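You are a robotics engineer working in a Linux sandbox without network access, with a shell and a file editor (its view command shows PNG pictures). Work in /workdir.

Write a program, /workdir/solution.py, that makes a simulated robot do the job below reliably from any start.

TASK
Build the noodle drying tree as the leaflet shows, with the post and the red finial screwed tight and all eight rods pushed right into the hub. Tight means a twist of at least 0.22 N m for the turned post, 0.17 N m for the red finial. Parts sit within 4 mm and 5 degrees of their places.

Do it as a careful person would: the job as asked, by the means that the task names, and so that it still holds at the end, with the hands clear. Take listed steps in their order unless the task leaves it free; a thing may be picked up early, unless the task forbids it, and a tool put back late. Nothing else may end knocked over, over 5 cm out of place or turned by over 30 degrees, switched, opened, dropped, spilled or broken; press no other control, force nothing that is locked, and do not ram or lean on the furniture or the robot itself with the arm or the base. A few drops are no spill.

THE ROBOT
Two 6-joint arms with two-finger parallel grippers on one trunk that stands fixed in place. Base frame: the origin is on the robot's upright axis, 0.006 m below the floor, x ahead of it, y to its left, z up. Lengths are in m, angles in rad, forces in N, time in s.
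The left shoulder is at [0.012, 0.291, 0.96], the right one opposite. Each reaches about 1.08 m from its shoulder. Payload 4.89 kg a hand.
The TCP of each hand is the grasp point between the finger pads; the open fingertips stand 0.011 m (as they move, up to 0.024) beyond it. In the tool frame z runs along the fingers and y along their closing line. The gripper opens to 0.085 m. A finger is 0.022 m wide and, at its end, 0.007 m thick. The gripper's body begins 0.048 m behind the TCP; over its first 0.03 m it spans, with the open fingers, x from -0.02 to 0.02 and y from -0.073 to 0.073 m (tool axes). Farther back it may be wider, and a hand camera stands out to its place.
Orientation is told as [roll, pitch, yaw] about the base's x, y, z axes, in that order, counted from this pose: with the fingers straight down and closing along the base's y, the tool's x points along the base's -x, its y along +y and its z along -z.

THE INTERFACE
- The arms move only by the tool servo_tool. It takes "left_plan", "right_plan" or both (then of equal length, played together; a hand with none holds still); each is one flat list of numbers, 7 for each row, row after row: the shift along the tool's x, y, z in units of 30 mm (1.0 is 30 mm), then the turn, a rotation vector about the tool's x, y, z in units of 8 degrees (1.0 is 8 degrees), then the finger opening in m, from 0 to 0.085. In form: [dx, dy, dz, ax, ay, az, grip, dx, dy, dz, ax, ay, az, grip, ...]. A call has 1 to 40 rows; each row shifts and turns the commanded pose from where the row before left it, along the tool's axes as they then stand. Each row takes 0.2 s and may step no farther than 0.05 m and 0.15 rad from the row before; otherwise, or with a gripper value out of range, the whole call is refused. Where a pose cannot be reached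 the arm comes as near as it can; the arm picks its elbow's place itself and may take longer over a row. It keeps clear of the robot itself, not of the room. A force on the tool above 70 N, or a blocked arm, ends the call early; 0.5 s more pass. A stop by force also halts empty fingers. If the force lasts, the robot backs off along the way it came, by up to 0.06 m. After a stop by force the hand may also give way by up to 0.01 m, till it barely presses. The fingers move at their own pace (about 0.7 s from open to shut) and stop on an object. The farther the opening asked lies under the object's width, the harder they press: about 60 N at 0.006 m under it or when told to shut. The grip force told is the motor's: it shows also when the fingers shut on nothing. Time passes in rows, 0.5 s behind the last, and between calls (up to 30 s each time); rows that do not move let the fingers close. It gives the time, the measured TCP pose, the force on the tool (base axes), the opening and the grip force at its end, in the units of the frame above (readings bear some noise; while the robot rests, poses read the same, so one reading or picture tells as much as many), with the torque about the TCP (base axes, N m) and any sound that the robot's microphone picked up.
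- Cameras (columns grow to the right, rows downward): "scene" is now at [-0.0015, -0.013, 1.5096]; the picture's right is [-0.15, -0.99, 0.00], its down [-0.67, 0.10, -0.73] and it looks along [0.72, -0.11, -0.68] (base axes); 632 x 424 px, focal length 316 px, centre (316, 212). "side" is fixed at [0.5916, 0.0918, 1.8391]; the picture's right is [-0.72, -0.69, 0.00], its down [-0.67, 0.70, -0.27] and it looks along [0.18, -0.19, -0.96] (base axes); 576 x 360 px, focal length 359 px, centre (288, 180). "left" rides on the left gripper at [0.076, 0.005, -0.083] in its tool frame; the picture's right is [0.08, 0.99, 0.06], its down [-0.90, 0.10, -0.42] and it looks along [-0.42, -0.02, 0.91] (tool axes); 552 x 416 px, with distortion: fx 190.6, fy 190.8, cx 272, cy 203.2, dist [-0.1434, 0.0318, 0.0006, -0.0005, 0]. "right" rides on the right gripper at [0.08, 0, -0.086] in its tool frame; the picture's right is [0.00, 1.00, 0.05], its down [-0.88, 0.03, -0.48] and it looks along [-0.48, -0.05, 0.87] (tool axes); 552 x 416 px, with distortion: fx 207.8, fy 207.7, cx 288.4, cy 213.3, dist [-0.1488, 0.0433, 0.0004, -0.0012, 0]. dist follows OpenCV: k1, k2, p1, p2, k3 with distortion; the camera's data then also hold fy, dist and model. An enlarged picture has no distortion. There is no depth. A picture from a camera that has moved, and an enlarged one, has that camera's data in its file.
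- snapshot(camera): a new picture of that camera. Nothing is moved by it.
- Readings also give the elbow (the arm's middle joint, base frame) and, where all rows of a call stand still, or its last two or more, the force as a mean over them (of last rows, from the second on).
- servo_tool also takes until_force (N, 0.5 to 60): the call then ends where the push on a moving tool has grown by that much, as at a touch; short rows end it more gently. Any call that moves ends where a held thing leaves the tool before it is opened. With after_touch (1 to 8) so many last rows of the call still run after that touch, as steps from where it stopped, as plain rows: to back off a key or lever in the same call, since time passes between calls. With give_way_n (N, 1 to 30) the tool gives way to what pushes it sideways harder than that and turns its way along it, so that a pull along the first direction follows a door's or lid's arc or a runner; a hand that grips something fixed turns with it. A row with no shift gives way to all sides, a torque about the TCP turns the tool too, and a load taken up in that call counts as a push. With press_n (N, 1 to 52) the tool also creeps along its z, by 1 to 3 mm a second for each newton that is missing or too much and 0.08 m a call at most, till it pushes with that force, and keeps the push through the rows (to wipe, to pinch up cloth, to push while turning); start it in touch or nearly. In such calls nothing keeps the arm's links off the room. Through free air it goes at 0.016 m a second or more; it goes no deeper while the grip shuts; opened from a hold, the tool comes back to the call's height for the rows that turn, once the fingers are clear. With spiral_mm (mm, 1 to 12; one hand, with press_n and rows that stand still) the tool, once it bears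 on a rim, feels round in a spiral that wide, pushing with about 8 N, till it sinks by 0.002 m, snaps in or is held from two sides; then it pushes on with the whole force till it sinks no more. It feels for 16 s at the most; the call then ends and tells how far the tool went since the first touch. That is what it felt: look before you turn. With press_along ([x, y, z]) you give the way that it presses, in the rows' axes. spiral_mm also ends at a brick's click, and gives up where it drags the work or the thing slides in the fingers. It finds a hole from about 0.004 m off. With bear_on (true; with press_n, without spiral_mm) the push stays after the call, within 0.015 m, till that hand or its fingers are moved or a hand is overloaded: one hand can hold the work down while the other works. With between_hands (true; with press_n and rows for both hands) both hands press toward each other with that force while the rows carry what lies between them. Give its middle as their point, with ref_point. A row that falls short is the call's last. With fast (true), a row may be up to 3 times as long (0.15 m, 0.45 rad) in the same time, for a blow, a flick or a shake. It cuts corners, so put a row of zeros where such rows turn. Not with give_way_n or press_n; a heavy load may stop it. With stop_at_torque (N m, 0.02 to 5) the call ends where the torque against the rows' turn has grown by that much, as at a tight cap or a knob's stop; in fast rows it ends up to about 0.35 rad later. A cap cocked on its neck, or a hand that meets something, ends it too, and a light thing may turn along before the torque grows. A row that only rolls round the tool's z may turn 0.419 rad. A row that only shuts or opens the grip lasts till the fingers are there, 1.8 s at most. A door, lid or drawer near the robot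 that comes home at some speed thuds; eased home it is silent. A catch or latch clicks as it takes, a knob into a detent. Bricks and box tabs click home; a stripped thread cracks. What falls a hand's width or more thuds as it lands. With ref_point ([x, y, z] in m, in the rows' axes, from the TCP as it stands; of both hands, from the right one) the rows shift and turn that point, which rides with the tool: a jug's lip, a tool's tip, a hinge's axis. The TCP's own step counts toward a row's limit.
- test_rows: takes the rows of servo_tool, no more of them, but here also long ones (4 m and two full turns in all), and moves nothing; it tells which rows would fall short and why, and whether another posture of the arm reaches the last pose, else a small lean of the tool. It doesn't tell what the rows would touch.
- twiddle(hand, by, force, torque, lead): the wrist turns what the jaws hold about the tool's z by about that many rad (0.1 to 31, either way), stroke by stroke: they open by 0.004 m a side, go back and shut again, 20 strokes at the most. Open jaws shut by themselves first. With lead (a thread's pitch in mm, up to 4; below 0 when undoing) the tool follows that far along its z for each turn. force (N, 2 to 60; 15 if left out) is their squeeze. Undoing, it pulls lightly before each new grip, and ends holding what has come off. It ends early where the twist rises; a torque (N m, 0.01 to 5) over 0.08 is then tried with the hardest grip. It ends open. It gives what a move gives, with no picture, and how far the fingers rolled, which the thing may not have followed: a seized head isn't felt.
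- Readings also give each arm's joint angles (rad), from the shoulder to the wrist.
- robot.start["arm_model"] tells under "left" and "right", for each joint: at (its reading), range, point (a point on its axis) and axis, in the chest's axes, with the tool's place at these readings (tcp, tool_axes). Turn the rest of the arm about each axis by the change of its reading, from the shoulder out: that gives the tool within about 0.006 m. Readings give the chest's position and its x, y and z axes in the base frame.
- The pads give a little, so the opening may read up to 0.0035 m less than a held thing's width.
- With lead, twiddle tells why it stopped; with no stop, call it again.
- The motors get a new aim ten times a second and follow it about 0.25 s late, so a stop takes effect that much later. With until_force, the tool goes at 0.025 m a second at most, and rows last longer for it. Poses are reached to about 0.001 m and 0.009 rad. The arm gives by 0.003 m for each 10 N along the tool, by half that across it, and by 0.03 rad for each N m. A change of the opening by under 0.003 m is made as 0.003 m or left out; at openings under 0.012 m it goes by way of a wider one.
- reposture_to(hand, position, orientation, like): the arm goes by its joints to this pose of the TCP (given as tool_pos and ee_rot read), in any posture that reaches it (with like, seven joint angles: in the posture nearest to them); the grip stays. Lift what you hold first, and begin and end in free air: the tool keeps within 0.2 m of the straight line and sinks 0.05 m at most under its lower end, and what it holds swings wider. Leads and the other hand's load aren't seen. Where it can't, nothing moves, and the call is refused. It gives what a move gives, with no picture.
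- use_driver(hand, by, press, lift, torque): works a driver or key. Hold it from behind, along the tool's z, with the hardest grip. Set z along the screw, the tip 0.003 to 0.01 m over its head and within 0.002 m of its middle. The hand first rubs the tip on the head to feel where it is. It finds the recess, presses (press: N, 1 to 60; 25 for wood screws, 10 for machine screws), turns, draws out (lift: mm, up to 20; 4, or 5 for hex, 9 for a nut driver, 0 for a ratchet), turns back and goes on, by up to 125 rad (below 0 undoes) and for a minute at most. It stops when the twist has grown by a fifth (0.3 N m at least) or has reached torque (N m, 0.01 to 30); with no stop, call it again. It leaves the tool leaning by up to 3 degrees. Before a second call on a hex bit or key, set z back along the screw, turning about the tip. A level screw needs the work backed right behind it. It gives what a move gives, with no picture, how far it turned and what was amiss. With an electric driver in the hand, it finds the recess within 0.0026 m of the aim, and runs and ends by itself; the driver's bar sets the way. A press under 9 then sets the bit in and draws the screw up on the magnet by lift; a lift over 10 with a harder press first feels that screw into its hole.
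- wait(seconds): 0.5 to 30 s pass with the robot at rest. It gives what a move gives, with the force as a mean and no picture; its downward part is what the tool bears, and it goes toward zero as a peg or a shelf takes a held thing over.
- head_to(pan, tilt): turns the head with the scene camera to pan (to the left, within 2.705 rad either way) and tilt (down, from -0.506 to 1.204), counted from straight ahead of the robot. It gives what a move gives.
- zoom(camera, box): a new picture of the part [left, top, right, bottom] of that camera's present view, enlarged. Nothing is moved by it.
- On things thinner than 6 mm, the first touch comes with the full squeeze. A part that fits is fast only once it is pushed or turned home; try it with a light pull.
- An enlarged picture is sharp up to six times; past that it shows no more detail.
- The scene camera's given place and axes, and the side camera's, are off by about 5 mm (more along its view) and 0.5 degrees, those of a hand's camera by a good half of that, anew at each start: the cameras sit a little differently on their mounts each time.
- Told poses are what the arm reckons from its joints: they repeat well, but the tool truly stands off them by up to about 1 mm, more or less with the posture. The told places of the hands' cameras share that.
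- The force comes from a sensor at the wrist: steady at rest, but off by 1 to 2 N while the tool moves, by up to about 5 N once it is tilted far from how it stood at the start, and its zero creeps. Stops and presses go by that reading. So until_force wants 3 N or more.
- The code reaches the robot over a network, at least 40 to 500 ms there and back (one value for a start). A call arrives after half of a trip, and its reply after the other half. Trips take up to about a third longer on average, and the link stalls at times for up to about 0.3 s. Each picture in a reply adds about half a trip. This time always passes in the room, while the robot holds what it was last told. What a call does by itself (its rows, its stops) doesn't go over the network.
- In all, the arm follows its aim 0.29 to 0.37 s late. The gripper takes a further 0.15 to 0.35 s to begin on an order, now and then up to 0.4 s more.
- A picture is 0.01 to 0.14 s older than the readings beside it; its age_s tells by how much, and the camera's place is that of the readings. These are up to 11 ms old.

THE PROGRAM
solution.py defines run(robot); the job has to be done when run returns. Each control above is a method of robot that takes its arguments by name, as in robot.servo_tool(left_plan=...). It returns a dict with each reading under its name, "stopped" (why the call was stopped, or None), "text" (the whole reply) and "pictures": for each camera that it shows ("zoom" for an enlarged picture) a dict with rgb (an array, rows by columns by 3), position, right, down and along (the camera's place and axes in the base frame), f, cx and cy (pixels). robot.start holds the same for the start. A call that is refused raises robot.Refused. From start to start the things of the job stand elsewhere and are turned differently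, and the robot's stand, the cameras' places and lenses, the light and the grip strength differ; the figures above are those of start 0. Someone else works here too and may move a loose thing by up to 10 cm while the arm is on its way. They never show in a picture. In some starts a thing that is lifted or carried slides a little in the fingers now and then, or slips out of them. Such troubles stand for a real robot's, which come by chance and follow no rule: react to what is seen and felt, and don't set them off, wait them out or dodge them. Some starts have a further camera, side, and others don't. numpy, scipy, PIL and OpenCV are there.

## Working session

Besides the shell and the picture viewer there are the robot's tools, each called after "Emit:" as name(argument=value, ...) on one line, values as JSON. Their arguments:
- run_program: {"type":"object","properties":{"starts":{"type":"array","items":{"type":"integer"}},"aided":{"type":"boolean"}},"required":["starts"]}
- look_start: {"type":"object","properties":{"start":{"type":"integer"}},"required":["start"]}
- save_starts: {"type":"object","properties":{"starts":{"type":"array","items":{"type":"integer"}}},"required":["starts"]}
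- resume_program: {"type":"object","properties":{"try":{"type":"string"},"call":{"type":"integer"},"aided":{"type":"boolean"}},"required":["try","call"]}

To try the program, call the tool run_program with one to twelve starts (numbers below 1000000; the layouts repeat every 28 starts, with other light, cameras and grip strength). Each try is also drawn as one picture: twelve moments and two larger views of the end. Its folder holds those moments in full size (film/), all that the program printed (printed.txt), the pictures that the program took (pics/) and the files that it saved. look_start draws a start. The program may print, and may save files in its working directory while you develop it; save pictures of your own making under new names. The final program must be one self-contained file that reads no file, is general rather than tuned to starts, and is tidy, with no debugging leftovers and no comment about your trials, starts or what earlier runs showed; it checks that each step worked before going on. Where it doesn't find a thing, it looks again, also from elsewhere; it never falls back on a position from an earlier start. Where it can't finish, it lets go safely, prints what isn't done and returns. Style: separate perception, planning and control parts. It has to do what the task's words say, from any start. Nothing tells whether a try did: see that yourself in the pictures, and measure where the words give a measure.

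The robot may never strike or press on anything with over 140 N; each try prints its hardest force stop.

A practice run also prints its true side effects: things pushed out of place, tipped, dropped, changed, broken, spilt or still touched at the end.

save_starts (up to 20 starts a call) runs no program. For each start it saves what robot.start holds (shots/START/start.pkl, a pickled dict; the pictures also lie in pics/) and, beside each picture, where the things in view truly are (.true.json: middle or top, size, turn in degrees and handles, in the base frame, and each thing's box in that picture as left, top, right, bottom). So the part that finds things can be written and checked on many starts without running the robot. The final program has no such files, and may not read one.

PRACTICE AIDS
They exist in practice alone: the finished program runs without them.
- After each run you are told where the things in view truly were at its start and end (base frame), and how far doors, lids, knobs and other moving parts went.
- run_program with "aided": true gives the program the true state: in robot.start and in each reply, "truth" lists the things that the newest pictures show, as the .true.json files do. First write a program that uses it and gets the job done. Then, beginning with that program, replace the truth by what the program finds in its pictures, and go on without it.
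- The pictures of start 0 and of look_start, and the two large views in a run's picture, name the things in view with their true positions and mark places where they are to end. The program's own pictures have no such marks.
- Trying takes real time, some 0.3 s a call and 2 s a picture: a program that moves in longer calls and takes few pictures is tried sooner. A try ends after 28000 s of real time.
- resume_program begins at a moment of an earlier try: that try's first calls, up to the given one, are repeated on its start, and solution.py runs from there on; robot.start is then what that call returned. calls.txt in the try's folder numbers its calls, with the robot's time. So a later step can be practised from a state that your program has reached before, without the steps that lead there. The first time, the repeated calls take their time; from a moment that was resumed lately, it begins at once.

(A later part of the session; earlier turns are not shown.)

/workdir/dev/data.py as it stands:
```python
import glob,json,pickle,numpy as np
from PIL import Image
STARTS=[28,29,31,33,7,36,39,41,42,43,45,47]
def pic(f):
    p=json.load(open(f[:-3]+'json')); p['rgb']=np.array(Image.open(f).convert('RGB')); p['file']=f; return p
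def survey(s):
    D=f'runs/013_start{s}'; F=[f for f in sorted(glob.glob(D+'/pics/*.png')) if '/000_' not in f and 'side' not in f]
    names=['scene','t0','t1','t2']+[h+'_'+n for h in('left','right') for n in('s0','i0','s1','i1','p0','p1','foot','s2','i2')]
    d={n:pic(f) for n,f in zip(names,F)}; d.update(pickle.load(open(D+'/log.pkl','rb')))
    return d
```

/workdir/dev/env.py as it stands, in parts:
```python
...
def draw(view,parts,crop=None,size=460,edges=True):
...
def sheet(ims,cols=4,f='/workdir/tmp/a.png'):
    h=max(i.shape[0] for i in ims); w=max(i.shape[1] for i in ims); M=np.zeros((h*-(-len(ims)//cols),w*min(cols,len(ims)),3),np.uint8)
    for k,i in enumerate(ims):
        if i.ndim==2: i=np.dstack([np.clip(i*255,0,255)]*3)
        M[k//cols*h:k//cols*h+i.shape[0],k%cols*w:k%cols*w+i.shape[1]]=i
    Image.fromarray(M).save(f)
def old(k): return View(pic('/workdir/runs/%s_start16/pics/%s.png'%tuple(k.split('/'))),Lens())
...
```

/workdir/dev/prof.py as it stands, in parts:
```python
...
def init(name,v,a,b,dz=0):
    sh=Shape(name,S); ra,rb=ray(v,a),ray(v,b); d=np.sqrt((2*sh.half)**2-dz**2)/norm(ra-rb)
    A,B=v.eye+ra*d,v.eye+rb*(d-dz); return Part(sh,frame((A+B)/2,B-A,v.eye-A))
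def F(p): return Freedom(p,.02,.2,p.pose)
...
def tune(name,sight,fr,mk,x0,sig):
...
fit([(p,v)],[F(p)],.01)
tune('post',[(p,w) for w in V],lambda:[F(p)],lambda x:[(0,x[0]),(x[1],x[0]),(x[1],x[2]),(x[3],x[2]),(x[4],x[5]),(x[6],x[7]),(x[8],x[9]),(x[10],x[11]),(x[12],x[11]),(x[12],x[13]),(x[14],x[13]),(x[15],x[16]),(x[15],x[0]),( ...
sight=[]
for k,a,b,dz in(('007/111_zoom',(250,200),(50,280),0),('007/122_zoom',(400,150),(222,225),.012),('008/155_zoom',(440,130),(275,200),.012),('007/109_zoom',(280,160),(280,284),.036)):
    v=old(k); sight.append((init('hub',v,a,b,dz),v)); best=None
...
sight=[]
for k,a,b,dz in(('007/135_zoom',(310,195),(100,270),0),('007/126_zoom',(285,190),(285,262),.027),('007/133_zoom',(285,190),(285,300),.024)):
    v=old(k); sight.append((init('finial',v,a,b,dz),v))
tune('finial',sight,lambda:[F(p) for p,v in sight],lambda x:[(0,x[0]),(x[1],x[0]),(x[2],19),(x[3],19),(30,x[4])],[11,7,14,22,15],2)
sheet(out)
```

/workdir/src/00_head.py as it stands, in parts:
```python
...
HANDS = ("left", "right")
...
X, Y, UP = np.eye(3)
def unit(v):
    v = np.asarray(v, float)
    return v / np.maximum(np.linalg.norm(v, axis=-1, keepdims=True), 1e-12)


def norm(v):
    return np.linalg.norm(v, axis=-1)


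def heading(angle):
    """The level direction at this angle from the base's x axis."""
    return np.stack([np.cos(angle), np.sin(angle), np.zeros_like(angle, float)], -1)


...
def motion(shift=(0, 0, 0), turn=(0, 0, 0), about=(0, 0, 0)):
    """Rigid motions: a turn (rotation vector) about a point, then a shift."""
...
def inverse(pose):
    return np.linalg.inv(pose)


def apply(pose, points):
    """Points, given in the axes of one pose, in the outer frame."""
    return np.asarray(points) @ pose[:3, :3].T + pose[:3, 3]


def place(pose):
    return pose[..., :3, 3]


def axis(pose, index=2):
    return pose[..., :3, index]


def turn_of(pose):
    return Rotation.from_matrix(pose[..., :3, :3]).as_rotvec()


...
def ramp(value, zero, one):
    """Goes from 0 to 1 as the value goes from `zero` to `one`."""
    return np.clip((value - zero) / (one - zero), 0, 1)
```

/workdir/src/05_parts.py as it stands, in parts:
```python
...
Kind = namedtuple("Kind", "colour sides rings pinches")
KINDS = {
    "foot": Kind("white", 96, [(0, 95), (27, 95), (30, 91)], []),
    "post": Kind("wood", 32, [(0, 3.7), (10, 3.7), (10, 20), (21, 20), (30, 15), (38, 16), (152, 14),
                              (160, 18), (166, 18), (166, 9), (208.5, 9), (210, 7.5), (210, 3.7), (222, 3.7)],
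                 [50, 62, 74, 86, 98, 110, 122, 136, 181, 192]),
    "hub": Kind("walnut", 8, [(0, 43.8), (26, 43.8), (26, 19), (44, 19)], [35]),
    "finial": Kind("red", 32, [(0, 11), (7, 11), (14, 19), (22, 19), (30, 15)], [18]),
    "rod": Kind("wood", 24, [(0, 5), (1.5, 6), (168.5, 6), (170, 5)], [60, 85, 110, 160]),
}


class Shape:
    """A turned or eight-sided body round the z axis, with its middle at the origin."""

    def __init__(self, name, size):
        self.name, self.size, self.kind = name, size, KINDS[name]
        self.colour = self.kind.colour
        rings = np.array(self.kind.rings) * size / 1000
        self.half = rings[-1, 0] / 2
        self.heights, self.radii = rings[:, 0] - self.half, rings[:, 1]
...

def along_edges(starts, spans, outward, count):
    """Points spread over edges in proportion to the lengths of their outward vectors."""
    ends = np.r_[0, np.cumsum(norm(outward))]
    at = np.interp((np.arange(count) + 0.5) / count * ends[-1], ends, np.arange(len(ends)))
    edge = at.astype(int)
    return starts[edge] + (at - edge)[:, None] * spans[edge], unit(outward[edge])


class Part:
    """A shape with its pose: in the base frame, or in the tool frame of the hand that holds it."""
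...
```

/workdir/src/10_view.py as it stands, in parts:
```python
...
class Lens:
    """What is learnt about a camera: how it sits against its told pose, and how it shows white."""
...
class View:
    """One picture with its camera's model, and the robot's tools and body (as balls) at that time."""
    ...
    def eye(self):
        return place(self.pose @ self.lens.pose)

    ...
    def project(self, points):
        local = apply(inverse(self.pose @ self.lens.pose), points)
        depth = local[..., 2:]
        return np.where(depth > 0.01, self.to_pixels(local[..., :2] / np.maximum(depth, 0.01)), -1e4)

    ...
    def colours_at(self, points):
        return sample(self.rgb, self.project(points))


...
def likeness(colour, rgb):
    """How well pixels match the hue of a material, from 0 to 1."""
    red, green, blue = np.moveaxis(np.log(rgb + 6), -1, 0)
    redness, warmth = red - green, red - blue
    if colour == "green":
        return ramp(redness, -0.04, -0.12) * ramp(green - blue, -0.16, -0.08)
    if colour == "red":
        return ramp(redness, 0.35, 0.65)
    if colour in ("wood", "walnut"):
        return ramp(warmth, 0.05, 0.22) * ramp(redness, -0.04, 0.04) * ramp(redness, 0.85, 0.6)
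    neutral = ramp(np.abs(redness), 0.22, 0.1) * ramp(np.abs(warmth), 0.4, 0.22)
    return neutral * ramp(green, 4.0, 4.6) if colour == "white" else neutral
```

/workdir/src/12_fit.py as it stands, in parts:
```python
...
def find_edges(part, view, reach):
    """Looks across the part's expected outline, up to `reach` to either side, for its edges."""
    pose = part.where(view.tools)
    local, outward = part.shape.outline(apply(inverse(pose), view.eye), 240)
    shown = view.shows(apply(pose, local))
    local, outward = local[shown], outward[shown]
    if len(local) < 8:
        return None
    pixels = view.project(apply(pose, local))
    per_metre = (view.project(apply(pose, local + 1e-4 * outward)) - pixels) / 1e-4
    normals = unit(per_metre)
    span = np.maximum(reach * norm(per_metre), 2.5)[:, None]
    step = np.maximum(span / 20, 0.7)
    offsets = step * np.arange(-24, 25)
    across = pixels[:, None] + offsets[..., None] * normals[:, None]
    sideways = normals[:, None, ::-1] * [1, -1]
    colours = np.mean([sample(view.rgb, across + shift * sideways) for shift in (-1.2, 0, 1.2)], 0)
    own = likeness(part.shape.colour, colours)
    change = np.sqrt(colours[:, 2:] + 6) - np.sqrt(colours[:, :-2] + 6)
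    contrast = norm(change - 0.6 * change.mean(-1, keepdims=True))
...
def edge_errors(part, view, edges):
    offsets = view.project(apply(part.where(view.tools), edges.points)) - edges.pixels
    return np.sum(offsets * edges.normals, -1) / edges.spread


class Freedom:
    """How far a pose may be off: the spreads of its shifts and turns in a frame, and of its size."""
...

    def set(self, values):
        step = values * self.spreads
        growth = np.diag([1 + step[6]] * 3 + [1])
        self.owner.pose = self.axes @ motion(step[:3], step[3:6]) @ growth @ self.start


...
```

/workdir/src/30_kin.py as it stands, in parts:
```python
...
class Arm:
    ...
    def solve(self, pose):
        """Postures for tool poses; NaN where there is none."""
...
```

View /workdir/tmp/a.png

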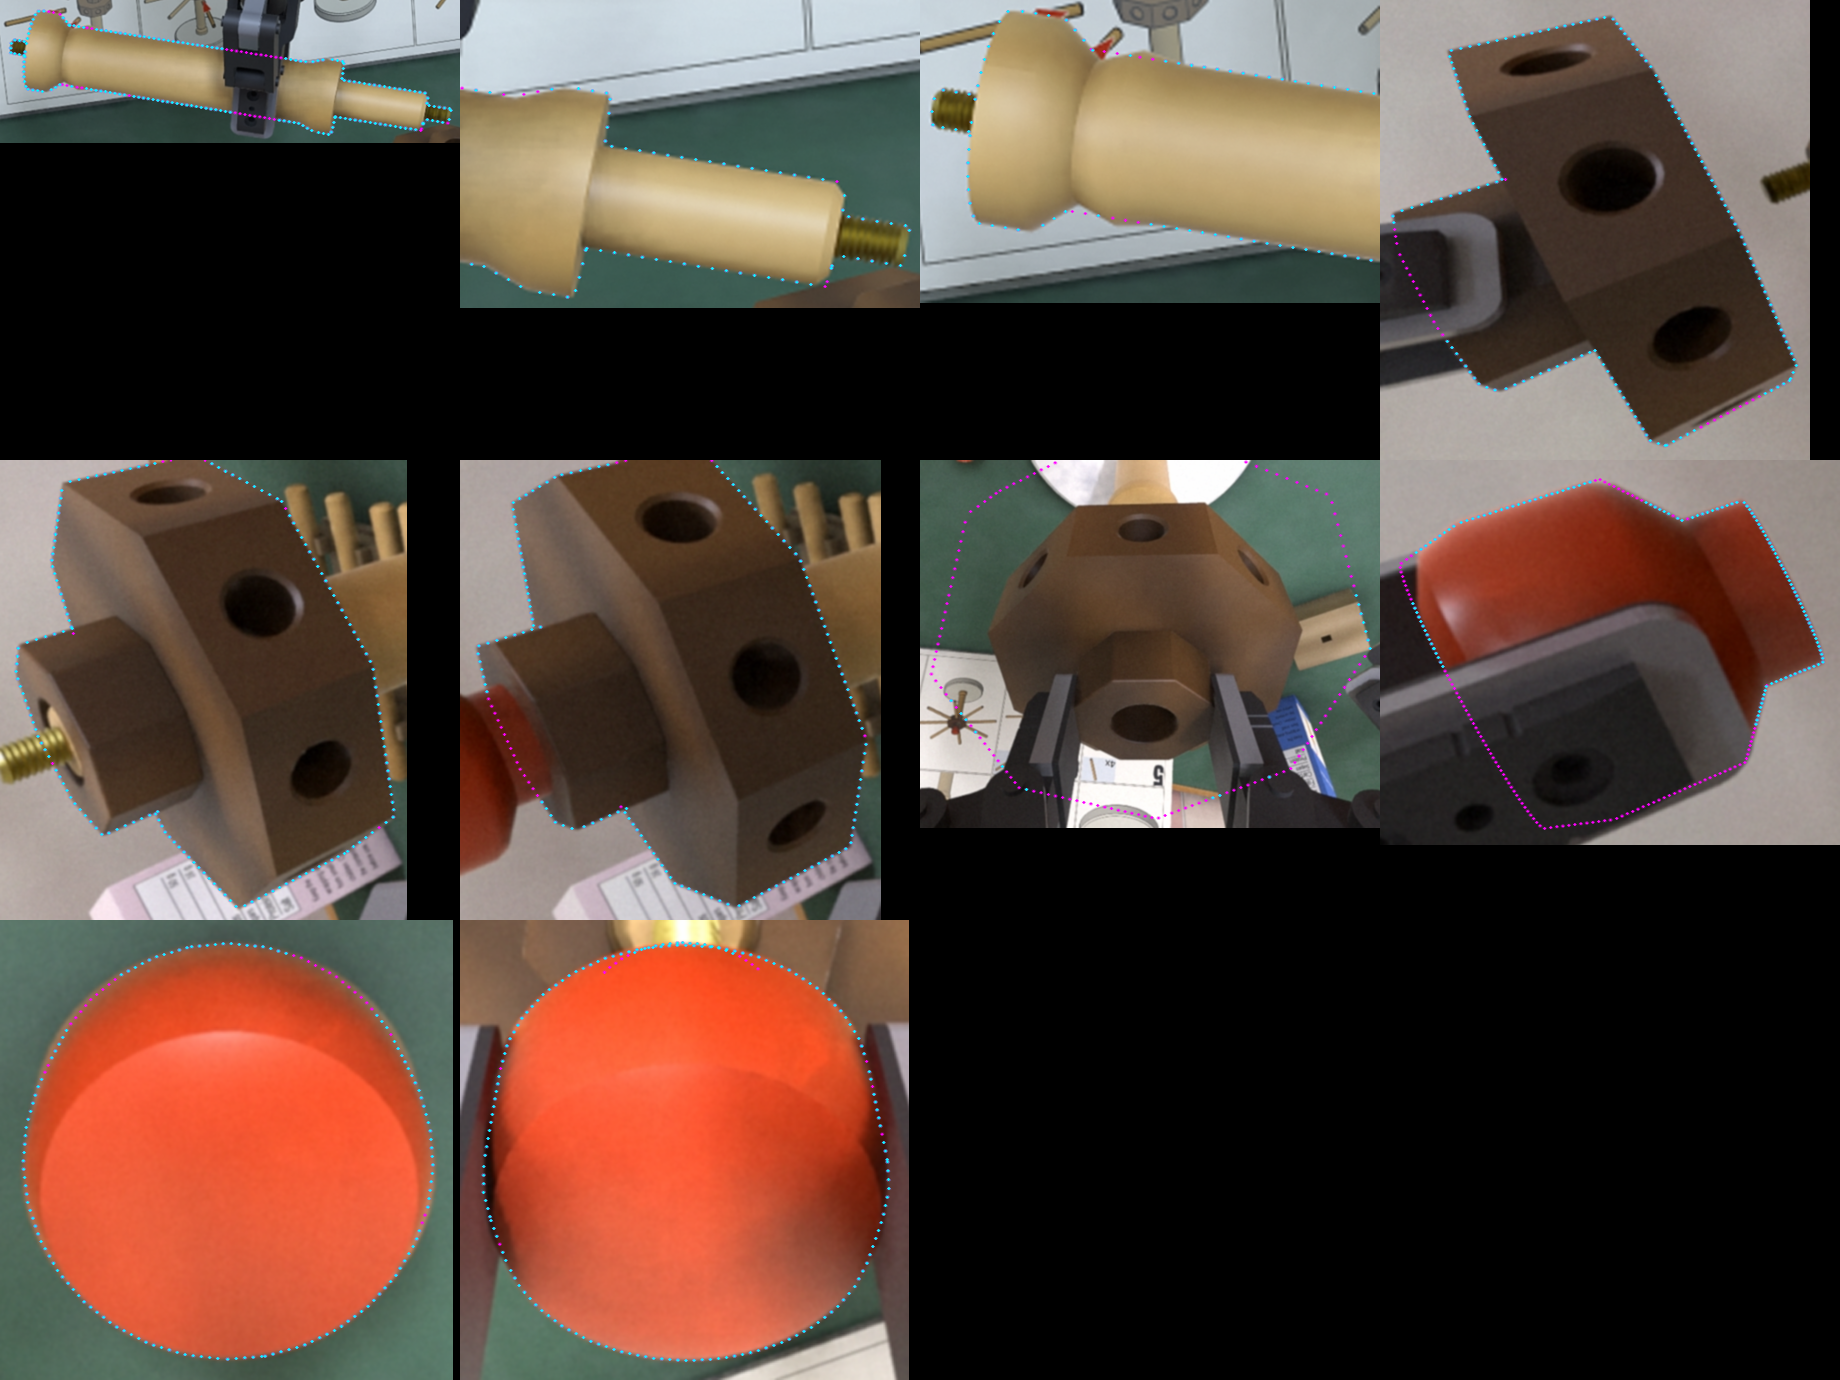

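```bash
cd /workdir && python3 - <<'E'
s=open('dev/prof.py').read()
s=s.replace("(x[6],x[7]),(x[8],x[9])","(x[6],x[7]),(x[17],x[18]),(x[8],x[9])").replace("[3.7,10,20,21,30,15,38,16,152,14,160,18,166,9,208.5,210,7.5]","[3.5,12,20,21,29,14,37,16,151,15,159,18,167,9,208.5,210,7.5,47,15]")
s=s.replace(",('007/109_zoom',(280,160),(280,284),.036)","").replace("43.8","44").replace(",('007/133_zoom',(285,190),(285,300),.024)",",('007/155_zoom',(282,205),(150,255),.006)")
s=s.replace("(x[3],19),(30,x[4])],[11,7,14,22,15]","(x[3],x[5]),(30,x[4])],[11,6,12,24,16,18]")
open('dev/prof.py','w').write(s)
E
python3 dev/prof.py
cat > dev/cal.py <<'E'
from env import *
from scipy.optimize import least_squares
res={}
for s in STARTS:
    t0=time.time(); d=survey(s); t=[t for t in d['truth'] if 'foot' in t['name']][0]
    L={c:Lens() for c in('scene',)+HANDS}
    foot=Part(Shape('foot',t['size'][0]/.19),motion(t['centre']))
    V=[View(d[f'{h}_i{k}'],L[h]) for h in HANDS for k in range(3)]; sc=View(d['t1'],L['scene'])
    c=fit([(foot,v) for v in V+[sc]],[Freedom(foot,.02,.001,foot.pose,.05),Freedom(L['scene'],[.004,.004,.008],.007)]+[Freedom(L[h],[.002,.002,.004],.004) for h in HANDS]+[Freedom(v,.0005,.0005,v.pose) for v in V],.02)
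    sz=norm(axis(foot.pose))*foot.shape.size
    print(s,np.round(c,2),(place(foot.pose)-t['centre'])*1000,round(sz*190,1),t['size'][0],*[np.round(np.r_[place(L[h].pose),turn_of(L[h].pose)]*1000,1) for h in L],round(time.time()-t0,1))
    for cam,v in(('scene',sc),('left',V[1]),('right',V[4])):
        w=np.median(v.colours_at(place(foot.pose)+.015*UP+.06*heading(np.arange(60.))[None])[0],0); L[cam].white=w/w.mean()
    res[s]=({k:(l.pose,l.white) for k,l in L.items()},place(foot.pose),sz)
pickle.dump(res,open('tmp/cal.pkl','wb'))
ims=[]
for s in STARTS[:4]:
    d=survey(s)
    for h,k in(('left',1),('right',4)):
        l=Lens(); l.pose,l.white=res[s][0][h]; _,T,w=d['tools'][k]
        for j,y in enumerate((-1,1)):
            v=View(d[f'{h}_p{j}'],l); z,x=np.mgrid[.015:-.03:-.0001,-.015:.015:.0001]
            im=np.clip(v.colours_at(apply(T,np.stack([x,x*0+y*w/2,z],-1)))*1.5,0,255).astype(np.uint8)
            im[:,[40,260]]=(255,0,255); im[[40,415]]=(255,0,255); ims.append(cv2.resize(im,None,fx=.7,fy=.7,interpolation=cv2.INTER_AREA))
sheet(ims,8)
E
python3 dev/cal.py
```

```text
post [[0.0, 3.44], [11.82, 3.44], [11.82, 19.87], [21.42, 19.87], [29.78, 13.31], [37.75, 16.24], [44.7, 14.84], [150.88, 14.99], [158.79, 17.95], [166.61, 17.95], [166.61, 9.03], [212.32, 9.03], [210.51, 7.5], [210.51, 3.44], [222.0, 3.44]] [0.83 0.85 0.99]
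hub [[0.0, 44.0], [25.93, 44.0], [25.93, 18.81], [43.9, 18.81]] [0.86 0.98 0.89]
28 [0.87 0.89 1.   0.85 1.   1.   0.92] [0.0701 0.4841 4.4853] 175.8 0.178 [ 1.7  6.5 -6.5 10.6  1.1  4.1] [ 2.  -2.  -2.  -0.  -7.6 -3.2] [ 0.1 -1.1  0.9  5.   4.8  1.9] 0.6
29 [0.9  0.97 1.   0.75 0.95 1.   0.88] [ 0.5434 -0.7887  0.5713] 182.4 0.185 [ 0.2  8.1  0.2  3.  -6.   2.9] [ 3.1 -1.6 -2.3 -2.8  0.4 -3.4] [-2.9 -2.2 -3.7 -3.2  6.2  0.3] 0.6
31 [0.88 0.93 1.   0.82 0.99 1.   0.85] [ 1.0055 -0.2973 -2.4324] 184.7 0.188 [ 0.8  6.3  5.4  7.1 -0.3  2.8] [ 2.2 -1.5 -3.3  6.1 -8.3  0.5] [-3.4 -0.3  4.2  3.3  5.5  3.5] 0.6
33 [0.82 0.99 1.   0.86 0.97 1.   0.92] [ 0.3155 -0.195   2.002 ] 174.8 0.177 [-1.6  8.1  0.4  2.  -4.7 -2. ] [ 3.8 -1.1 -0.8 -4.6 -1.8  2. ] [-2.8  0.3  1.7  0.2  4.5  4.8] 0.6
7 [0.88 0.93 1.   0.7  0.99 1.   0.9 ] [ 0.6237 -0.6796  0.2714] 185.3 0.188 [ 0.2  8.8  6.8  2.8 -2.3  1. ] [ 2.9 -0.7 -2.9 -2.5 -3.8 -4.1] [-3.2 -0.6  1.4  0.4  2.   2.7] 0.6
36 [0.97 0.99 1.   0.8  0.89 1.   0.86] [ 0.2476 -0.3163 -0.5157] 196.9 0.2 [-0.7  4.7 10.3 11.   0.7 -3.6] [ 3.  -0.4 -5.3  2.4 -6.2 -3.7] [-4.5 -2.9 -0.5 -3.5  3.1  4.4] 0.5
39 [0.82 0.85 0.89 0.73 0.97 1.   0.9 ] [1.4528 0.1966 2.4515] 190.2 0.192 [-1.1  3.1  1.1 13.3 -4.9  0.6] [ 4.4 -1.6 -5.1 -3.6 -5.6 -6.2] [-6.6 -0.7  3.3 -4.1  4.3  5.1] 0.5
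41 [0.79 0.93 1.   0.8  0.84 0.88 0.76] [-0.1892  0.1398  1.5748] 193.7 0.196 [ 2.2  9.8 -8.2 -1.  11.1 -0.7] [ 1.5 -0.8  2.4 -5.7 -8.5 -1.2] [-4.8 -4.3 -3.8 -3.9 -0.7  5.4] 0.6
42 [0.84 0.94 1.   0.87 0.99 1.   0.95] [0.3366 0.3898 2.921 ] 180.1 0.182 [ 0.9  6.  -4.9  7.3  3.8 -0.8] [-0.9 -1.  -0.8 -3.9 -3.  -3.8] [-5.3 -1.3  2.1 -0.9  4.2  4.8] 0.6
43 [0.95 1.   1.   0.8  0.77 1.   0.89] [1.2555 0.5829 0.7076] 193.2 0.196 [-0.5  5.6  6.2  8.  -0.2 -2.1] [ 1.6 -0.1 -0.6 -5.5 -5.8 -1.2] [-5.  -4.1 -2.5 -7.9  3.2 11.1] 0.6
45 [0.83 0.98 0.99 0.82 0.77 0.96 0.88] [ 0.51   -0.217   1.4574] 191.6 0.194 [ 0.3  6.4  1.9  8.4  0.8 -1.6] [ 2.6 -0.9 -1.5 -2.8 -6.9 -4.2] [-0.6 -2.3 -1.4 -3.6  7.3  2.4] 0.6
47 [0.9  0.92 1.   0.8  0.97 1.   0.88] [-0.1466 -0.0584  2.2488] 200.8 0.204 [-3.   5.  10.1  8.8 -7.6 -3.1] [ 2.2 -0.9  1.  -6.6 -6.9 -3. ] [-2.9 -2.8 -7.8  2.3  4.5  4.1] 0.6Traceback (most recent call last):
  File "/workdir/dev/prof.py", line 48, in <module>
    v=old(k); sight.append((init('finial',v,a,b,dz),v))
  File "/workdir/dev/env.py", line 25, in old
    def old(k): return View(pic('/workdir/runs/%s_start16/pics/%s.png'%tuple(k.split('/'))),Lens())
                            ~~~^^^^^^^^^^^^^^^^^^^^^^^^^^^^^^^^^^^^^^^^^^^^^^^^^^^^^^^^^^^^
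  File "/workdir/dev/data.py", line 5, in pic
    p=json.load(open(f[:-3]+'json')); p['rgb']=np.array(Image.open(f).convert('RGB')); p['file']=f; return p
                ~~~~^^^^^^^^^^^^^^^
FileNotFoundError: [Errno 2] No such file or directory: '/workdir/runs/007_start16/pics/155_zoom.json'
```

View /workdir/tmp/a.png

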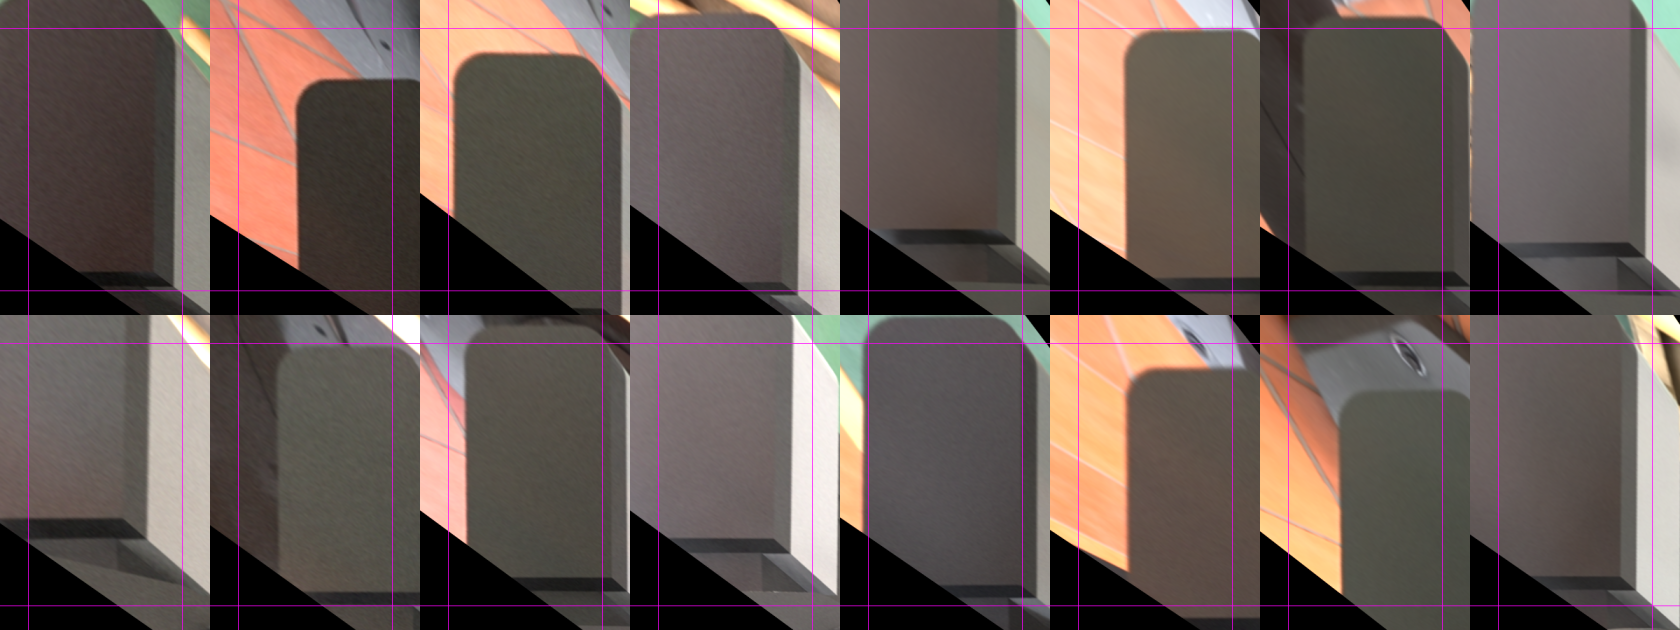

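```bash
cd /workdir && cat > dev/prof2.py <<'E'
exec(open('dev/prof.py').read().split("v=old('004/014")[0])
cal=pickle.load(open('tmp/cal.pkl','rb')); S=1.0
sight=[]
for s in STARTS[:4]:
    d=survey(s)
    for k in('left_i0','right_i0','left_i2','t1'):
        l=Lens(); l.pose,l.white=cal[s][0][k.split('_')[0] if '_' in k else 'scene']; v=View(d[k],l)
        sight.append((Part(Shape('foot',1),motion(v.eye+(cal[s][1]-v.eye)/cal[s][2])),v))
tune('foot',sight,lambda:[Freedom(p,.02,.003,p.pose) for p,v in sight],lambda x:[(0,x[0]),(x[1],95),(x[2],x[5]),(x[3],x[4])],[93,3,27,30,91,95],2)
out=out[:4]; S=1.039
sight=[]
for k,a,b,dz in(('007/135_zoom',(310,195),(100,270),0),('007/126_zoom',(285,190),(285,262),.027),('008/155_zoom',(282,205),(150,255),.006)):
    v=old(k); sight.append((init('finial',v,a,b,dz),v))
tune('finial',sight,lambda:[F(p) for p,v in sight],lambda x:[(0,x[0]),(x[1],x[0]),(x[2],19),(x[3],x[5]),(30,x[4])],[11,6,12,24,16,18],2)
sheet(out)
E
python3 dev/prof2.py
```

```text
foot [[0.0, 93.0], [4.63, 95.0], [26.52, 95.12], [28.78, 93.33]] [1. 1. 1. 1. 1. 1. 1. 1. 1. 1. 1. 1. 1. 1. 1. 1.]
finial [[0.0, 11.34], [6.12, 11.34], [11.37, 19.0], [24.46, 18.96], [30.0, 16.0]] [0.53 0.73 0.65]
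```

View /workdir/tmp/a.png

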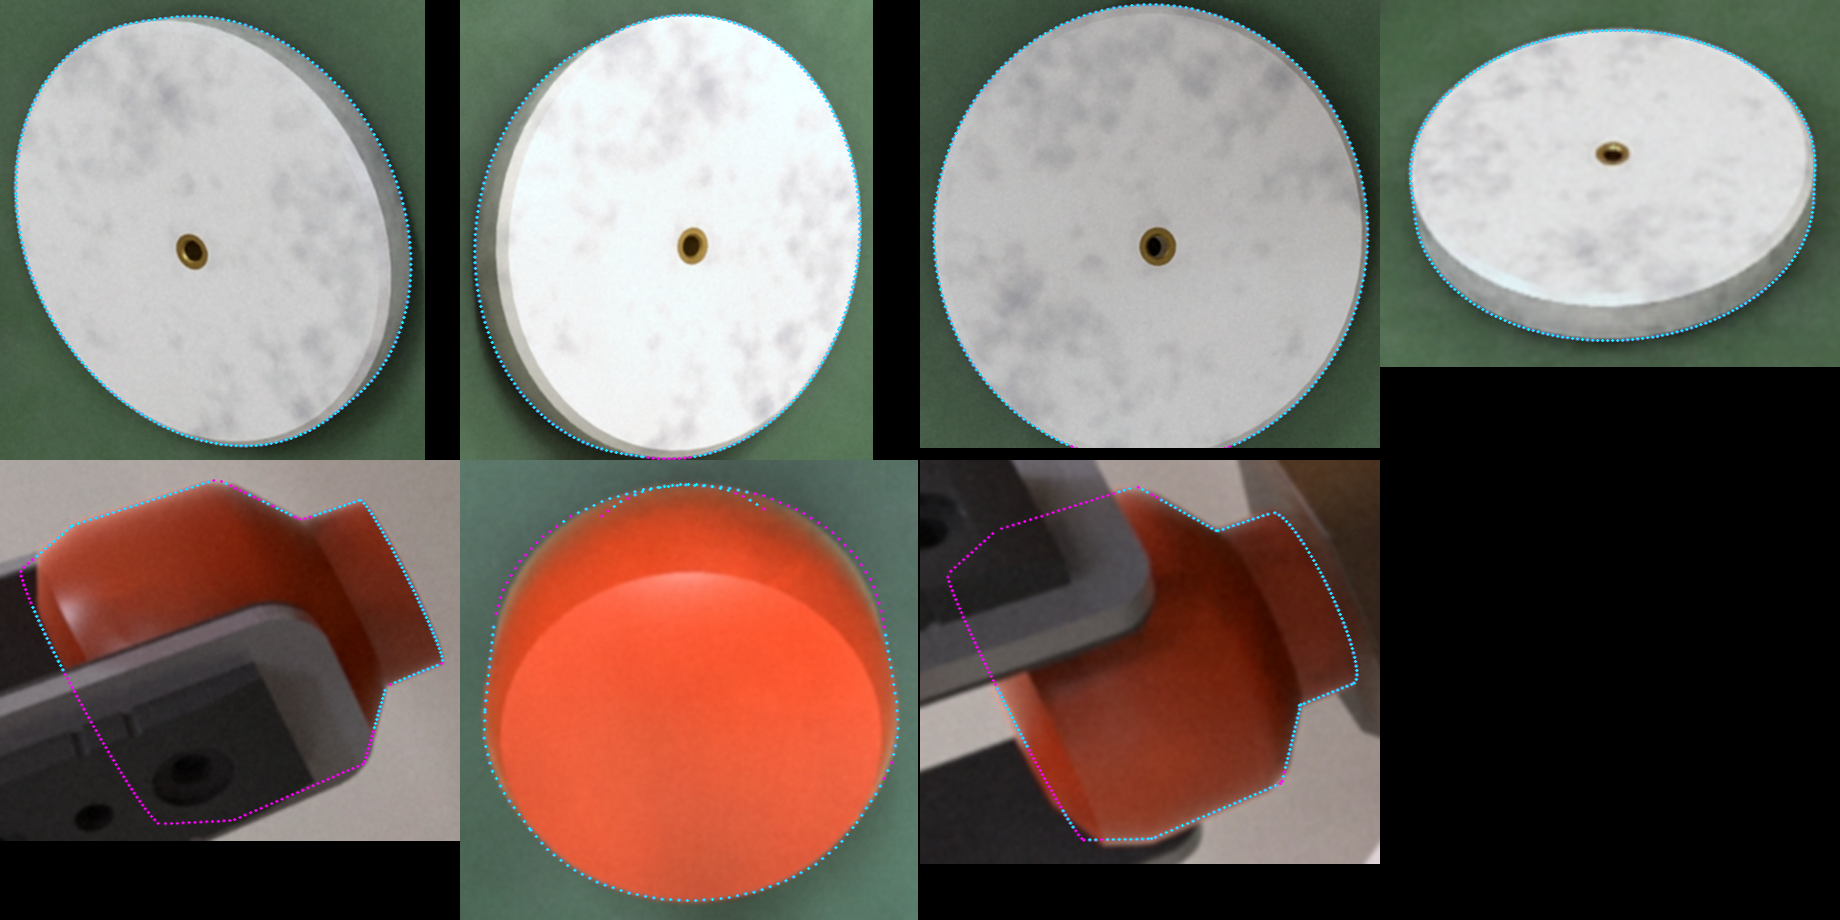

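```bash
cd /workdir && python3 - <<'E'
s=open('src/05_parts.py').read()
a=s.index('KINDS = {'); b=s.index('class Shape')
s=s[:a]+'''KINDS = {
    "foot": Kind("white", 96, [(0, 92), (4, 95), (26, 95), (30, 91)], []),
    "post": Kind("wood", 32, [(0, 3.5), (12, 3.5), (12, 20), (21.5, 20), (30, 13.3), (38, 16.2), (45, 15), (151, 15),
                              (159, 18), (166.8, 18), (166.8, 9), (209, 9), (210.3, 7.7), (210.3, 3.5), (222, 3.5)],
                 [58, 70, 82, 94, 106, 120, 136, 182, 192]),
    "hub": Kind("wood", 8, [(0, 44), (26, 44), (26, 18.9), (44, 18.9)], [35]),
    "finial": Kind("red", 32, [(0, 11.3), (6, 11.3), (11.4, 19), (23, 19), (28, 17), (30, 4)], [17.5]),
    "rod": Kind("wood", 24, [(0, 5), (1.5, 6), (168.5, 6), (170, 5)], [60, 85, 110, 160]),
}


'''+s[b:]
s=s.replace('''def along_edges''','''class Pads:
    """The straight edges of both finger pads, in the tool frame of an open hand."""

    colour = "grey"

    def __init__(self, opening):
        self.half = opening / 2

    def outline(self, eye, count):
        edges = []
        for side in (-1, 1):
            inner, plate = side * (self.half + PAD[0]), side * (self.half + PAD[1])
            edges += [((-PAD[2], inner, -0.02), 0.025 * UP, -X), ((PAD[3], plate, -0.02), 0.025 * UP, X),
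                      ((-0.007, inner, PAD[4]), 0.014 * X, UP)]
        starts, spans, outward = np.array(edges).transpose(1, 0, 2)
        across = unit(np.cross(spans, eye - starts))
        return along_edges(starts, spans, across * np.sign(np.sum(across * outward, -1))[:, None], count)


PAD = [0, 0.001, 0.011, 0.011, 0.011]


def along_edges''')
open('src/05_parts.py','w').write(s)
s=open('src/10_view.py').read().replace('colour in ("wood", "walnut")','colour == "wood"'); open('src/10_view.py','w').write(s)
s=open('src/12_fit.py').read()
s=s.replace('''    normals = unit(per_metre)
''','''    along = np.cross(outward, unit(apply(inverse(pose), view.eye) - local))
    normals = unit(view.project(apply(pose, local + 1e-4 * along)) - pixels)[:, ::-1] * [1, -1]
''')
open('src/12_fit.py','w').write(s)
E
python3 dev/cal.py
```

```text
28 [1. 1. 1. 1. 1. 1. 1.] [-0.1915  0.4132  3.2112] 177.6 0.178 [ 1.8  1.7 -2.8  5.9  1.   5. ] [-0.8 -0.5 -3.   2.  -3.7  1.7] [ 2.3 -2.2 -0.8  1.8  0.7  0.7] 0.6
29 [1. 1. 1. 1. 1. 1. 1.] [ 0.2406 -0.8266 -0.5936] 184.4 0.185 [-0.7  2.9  2.9 -2.3 -5.6  2.4] [ 0.3 -0.4 -3.9 -1.5  4.9 -0.3] [-1.5 -1.3 -5.4 -2.2  4.9 -3.8] 0.6
31 [1. 1. 1. 1. 1. 1. 1.] [ 0.8289 -0.3117 -3.0413] 186.9 0.188 [ 0.7  2.8  8.6  4.3 -0.3  2.8] [-0.7 -1.  -6.   5.5 -3.1  1.8] [-0.8 -0.9  1.4  0.5  1.3  1.4] 0.6
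33 [1. 1. 1. 1. 1. 1. 1.] [ 0.0449 -0.1758  0.6566] 176.6 0.177 [-2.   2.9  3.7 -3.  -4.6 -2.6] [ 1.5  0.7 -1.6 -1.5  2.2  3.8] [-0.1  0.5  0.2 -0.5  0.6  0.4] 0.5
7 [1. 1. 1. 1. 1. 1. 1.] [ 0.3432 -0.7853 -0.5125] 187.2 0.188 [-0.5  2.6 10.2 -2.8 -2.   0.3] [ 0.1  0.8 -4.6 -0.7  1.1 -2.6] [-1.9 -1.1 -0.4 -1.4  1.1 -1.8] 0.6
36 [1.   1.   1.   1.   0.99 1.   1.  ] [ 0.0267 -0.295  -1.8642] 199.1 0.2 [-0.7  1.4 13.8  8.   0.9 -4.2] [-0.2 -0.9 -7.2  0.4 -1.2 -0.5] [-2.  -1.  -1.5 -0.6 -0.3  0.1] 0.5
39 [1.   1.   1.   0.95 0.97 1.   1.  ] [1.077  0.3243 1.0343] 192.1 0.192 [-1.3  0.8  5.1 11.2 -4.9  0.3] [ 0.7  1.5 -4.9  1.  -1.4 -0.4] [-4.   0.5  2.4 -2.5  0.1  2.3] 0.5
41 [0.89 0.97 1.   1.   1.   1.   0.88] [-0.5725 -0.0893  0.1592] 195.8 0.196 [ 2.9  7.2 -5.4 -3.3 10.6  1.8] [-0.2  0.7  1.4 -3.6 -5.8  1.7] [-2.9 -1.6 -3.9  0.3 -1.9 -0.8] 0.5
42 [1. 1. 1. 1. 1. 1. 1.] [0.011  0.4284 1.3831] 182.1 0.182 [ 0.9  0.4 -3.3  1.9  3.8 -0.7] [-4.   0.3 -1.6 -2.1  1.   2.2] [-3.1 -0.9  1.2 -0.9  0.6  2. ] 0.6
43 [1.   1.   1.   0.98 0.91 1.   1.  ] [ 0.8516  0.4577 -1.32  ] 195.0 0.196 [-0.7  1.  10.5  3.3 -0.1 -2.5] [-1.   2.1 -0.1 -1.1 -1.2  0.1] [-1.  -2.1 -2.7 -5.  -1.   2.6] 0.5
45 [0.99 0.99 0.99 0.98 0.92 1.   1.  ] [ 0.2793 -0.3771 -0.0357] 193.7 0.194 [-0.3  1.3  4.5  3.6  1.1 -1.9] [ 0.3  0.5 -2.8 -1.  -2.8 -2.8] [ 1.1  1.2 -1.1  2.7  5.8 -2.8] 0.6
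47 [1. 1. 1. 1. 1. 1. 1.] [-0.5098 -0.2093  0.7455] 203.1 0.204 [-3.2 -0.1 11.7  3.9 -7.4 -3.5] [ 0.1  0.9 -0.1 -4.1 -3.7 -0. ] [-0.4 -1.8 -9.1  3.4  1.7 -0.8] 0.5
```

View /workdir/tmp/a.png

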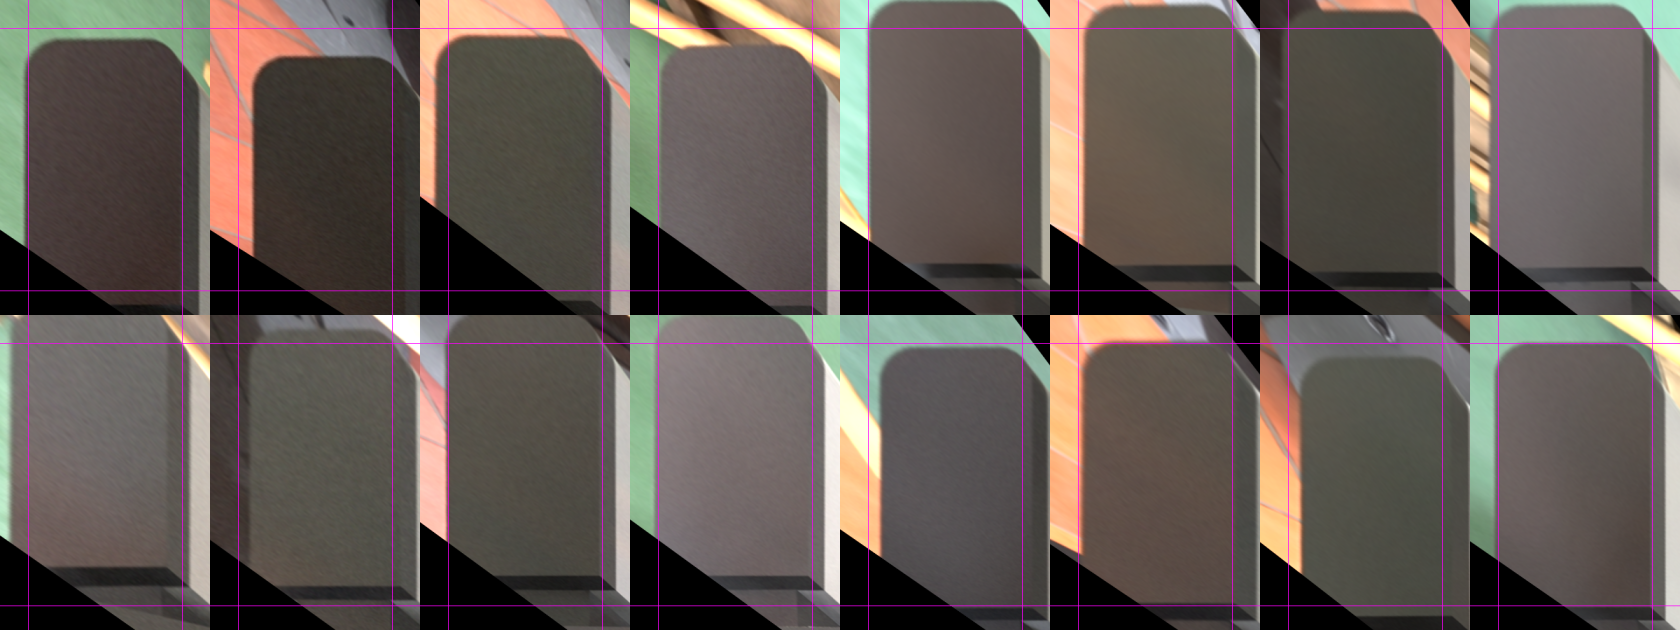

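```bash
cd /workdir && python3 - <<'E'
s=open('src/10_view.py').read()
a=s.index("    neutral = ramp")
s=s[:a]+'''    if colour == "white":
        return ramp(np.abs(redness), 0.22, 0.1) * ramp(np.abs(warmth), 0.4, 0.22) * ramp(green, 4.0, 4.6)
    return ramp(np.maximum(red, green), 5.5, 3.3)


'''
open('src/10_view.py','w').write(s)
s=open('src/05_parts.py').read().replace('"grey"','"black"'); open('src/05_parts.py','w').write(s)
s=open('src/12_fit.py').read()
a=s.index("    def set(self, values)")
s=s[:a].rstrip()+'''
        self.values = np.zeros(7)

    def nudge(self, index, amount):
        """Changes one of the seven values by so many of its spreads."""
        self.values[index] += amount
        step = self.values * self.spreads
        self.owner.pose = self.axes @ motion(step[:3], step[3:6]) @ np.diag([1 + step[6]] * 3 + [1]) @ self.start


def fit(sightings, freedoms, reach):
    """Moves the free poses till the outlines lie on the edges in the pictures.

    Sightings are (part, view) pairs. Returns for each the share of its visible outline that matches.
    """
    unknowns = [(freedom, index) for freedom in freedoms for index in np.flatnonzero(freedom.spreads)]
    for span in np.geomspace(reach, 0.0006, 3 + int(np.log2(reach / 0.001))):
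        found = [(part, view, find_edges(part, view, span)) for part, view in sightings]

        def errors():
            return np.concatenate([[0.0]] + [edge_errors(*item) for item in found if item[2]])

        error, slopes = errors(), []
        for freedom, index in unknowns:
            freedom.nudge(index, 0.01)
            slopes.append((errors() - error) / 0.01)
            freedom.nudge(index, -0.01)
        slopes, step = np.array(slopes), np.zeros(len(slopes))
        values = [freedom.values[index] for freedom, index in unknowns]
        for tolerance in np.geomspace(1 + np.percentile(np.abs(error), 85), 1.5, 8):
            weighted = slopes * 0.15 / (1 + ((error + step @ slopes) / tolerance) ** 2) ** 1.5
            step = -np.linalg.solve(weighted @ slopes.T + np.eye(len(step)), weighted @ error + values)
        for (freedom, index), amount in zip(unknowns, step):
            freedom.nudge(index, amount)
    return [np.sum(np.abs(edge_errors(*item)) < 3) / max(item[2].visible, 40) if item[2] else 0.0 for item in found]


'''
open('src/12_fit.py','w').write(s)
E
cat > dev/cal.py <<'E'
from env import *
PAD[:]=[.0003,.00155,.011,.011,.0112] if len(sys.argv)<2 else eval(sys.argv[1])
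res={}; ims=[]; R=[]
for s in STARTS:
    t0=time.time(); d=survey(s); t=[t for t in d['truth'] if 'foot' in t['name']][0]
    L={c:Lens() for c in('scene',)+HANDS}
    foot=Part(Shape('foot',t['size'][0]/.19),motion(t['centre']))
    V=[View(d[f'{h}_i{k}'],L[h]) for h in HANDS for k in range(3)]; sc=View(d['t1'],L['scene'])
    S=[(foot,v) for v in V+[sc]]
    Fr=[Freedom(foot,.02,.001,foot.pose,.05),Freedom(L['scene'],[.004,.004,.008],.007)]+[Freedom(L[h],[.002,.002,.004],.004) for h in HANDS]+[Freedom(v,.0005,.0005,v.pose) for v in V]
    fit(S,Fr,.02); P=[]
    for h,k in(('left',1),('right',4)):
        _,T,w=d['tools'][k]
        P+=[(Part(Pads(.085),np.eye(4),h),View(d[f'{h}_p{j}'],L[h],{h:T})) for j in(0,1)]
    c=fit(S+P,Fr,.004)
    sz=norm(axis(foot.pose))*foot.shape.size
    e=np.r_[(place(foot.pose)-t['centre'])*1000,sz*190-t['size'][0]*1000]; R+=[np.r_[e,place(L[h].pose)*1000,turn_of(L[h].pose)*1000] for h in HANDS]
    print(s,np.round(c[6:],2),np.round(e,1),round(time.time()-t0,1))
    for cam,v in(('scene',sc),('left',V[1]),('right',V[4])):
        w=np.median(v.colours_at(place(foot.pose)+.015*UP+.06*heading(np.arange(60.))[None])[0],0); L[cam].white=w/w.mean()
    res[s]=({k:(l.pose,l.white) for k,l in L.items()},place(foot.pose),sz)
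    ims+=[(cc,draw(v,[p],0,300)) for (p,v),cc in zip(P,c[7:])]
print(np.mean(R,0).round(2),np.std(R,0).round(2),sep='\n')
pickle.dump(res,open('tmp/cal.pkl','wb'))
ims.sort(key=lambda a:a[0]); sheet([i for c,i in ims[:5]+ims[-1:]],6)
E
python3 dev/cal.py
```

```text
28 [1. 1. 1. 1. 1.] [-0.   0.3  2.2 -0.8] 1.1
29 [1.   1.   1.   0.91 1.  ] [ 0.1 -0.9  1.   0.1] 0.9
31 [1.   1.   0.97 0.98 1.  ] [ 0.5 -0.4 -1.  -0.3] 0.9
33 [1. 1. 1. 1. 1.] [ 0.  -0.2  0.6 -0.4] 0.9
7 [1.   1.   1.   0.94 1.  ] [ 0.3 -0.8  0.8 -0.3] 0.9
36 [1.   1.   0.97 0.99 1.  ] [-0.3 -0.2  0.1  0. ] 0.9
39 [1.   0.96 1.   1.   0.97] [1.  0.3 1.5 0.3] 0.9
41 [0.88 1.   1.   1.   1.  ] [-0.8 -0.3  0.6  0.1] 0.9
42 [1. 1. 1. 1. 1.] [ 0.   0.4  1.  -0.1] 0.9
43 [1.   1.   1.   0.92 0.99] [ 0.5  0.2  0.3 -0.2] 0.9
45 [1.   1.   1.   0.93 0.99] [ 0.2 -0.3  1.   0.1] 0.9
47 [1.   1.   1.   0.98 1.  ] [-0.6 -0.3  0.9 -0.8] 0.9
[ 0.08 -0.17  0.75 -0.2  -0.83  0.66 -3.69  0.25  0.02  0.29]
[0.47 0.39 0.74 0.33 1.67 1.67 3.98 2.66 2.53 2.38]
```

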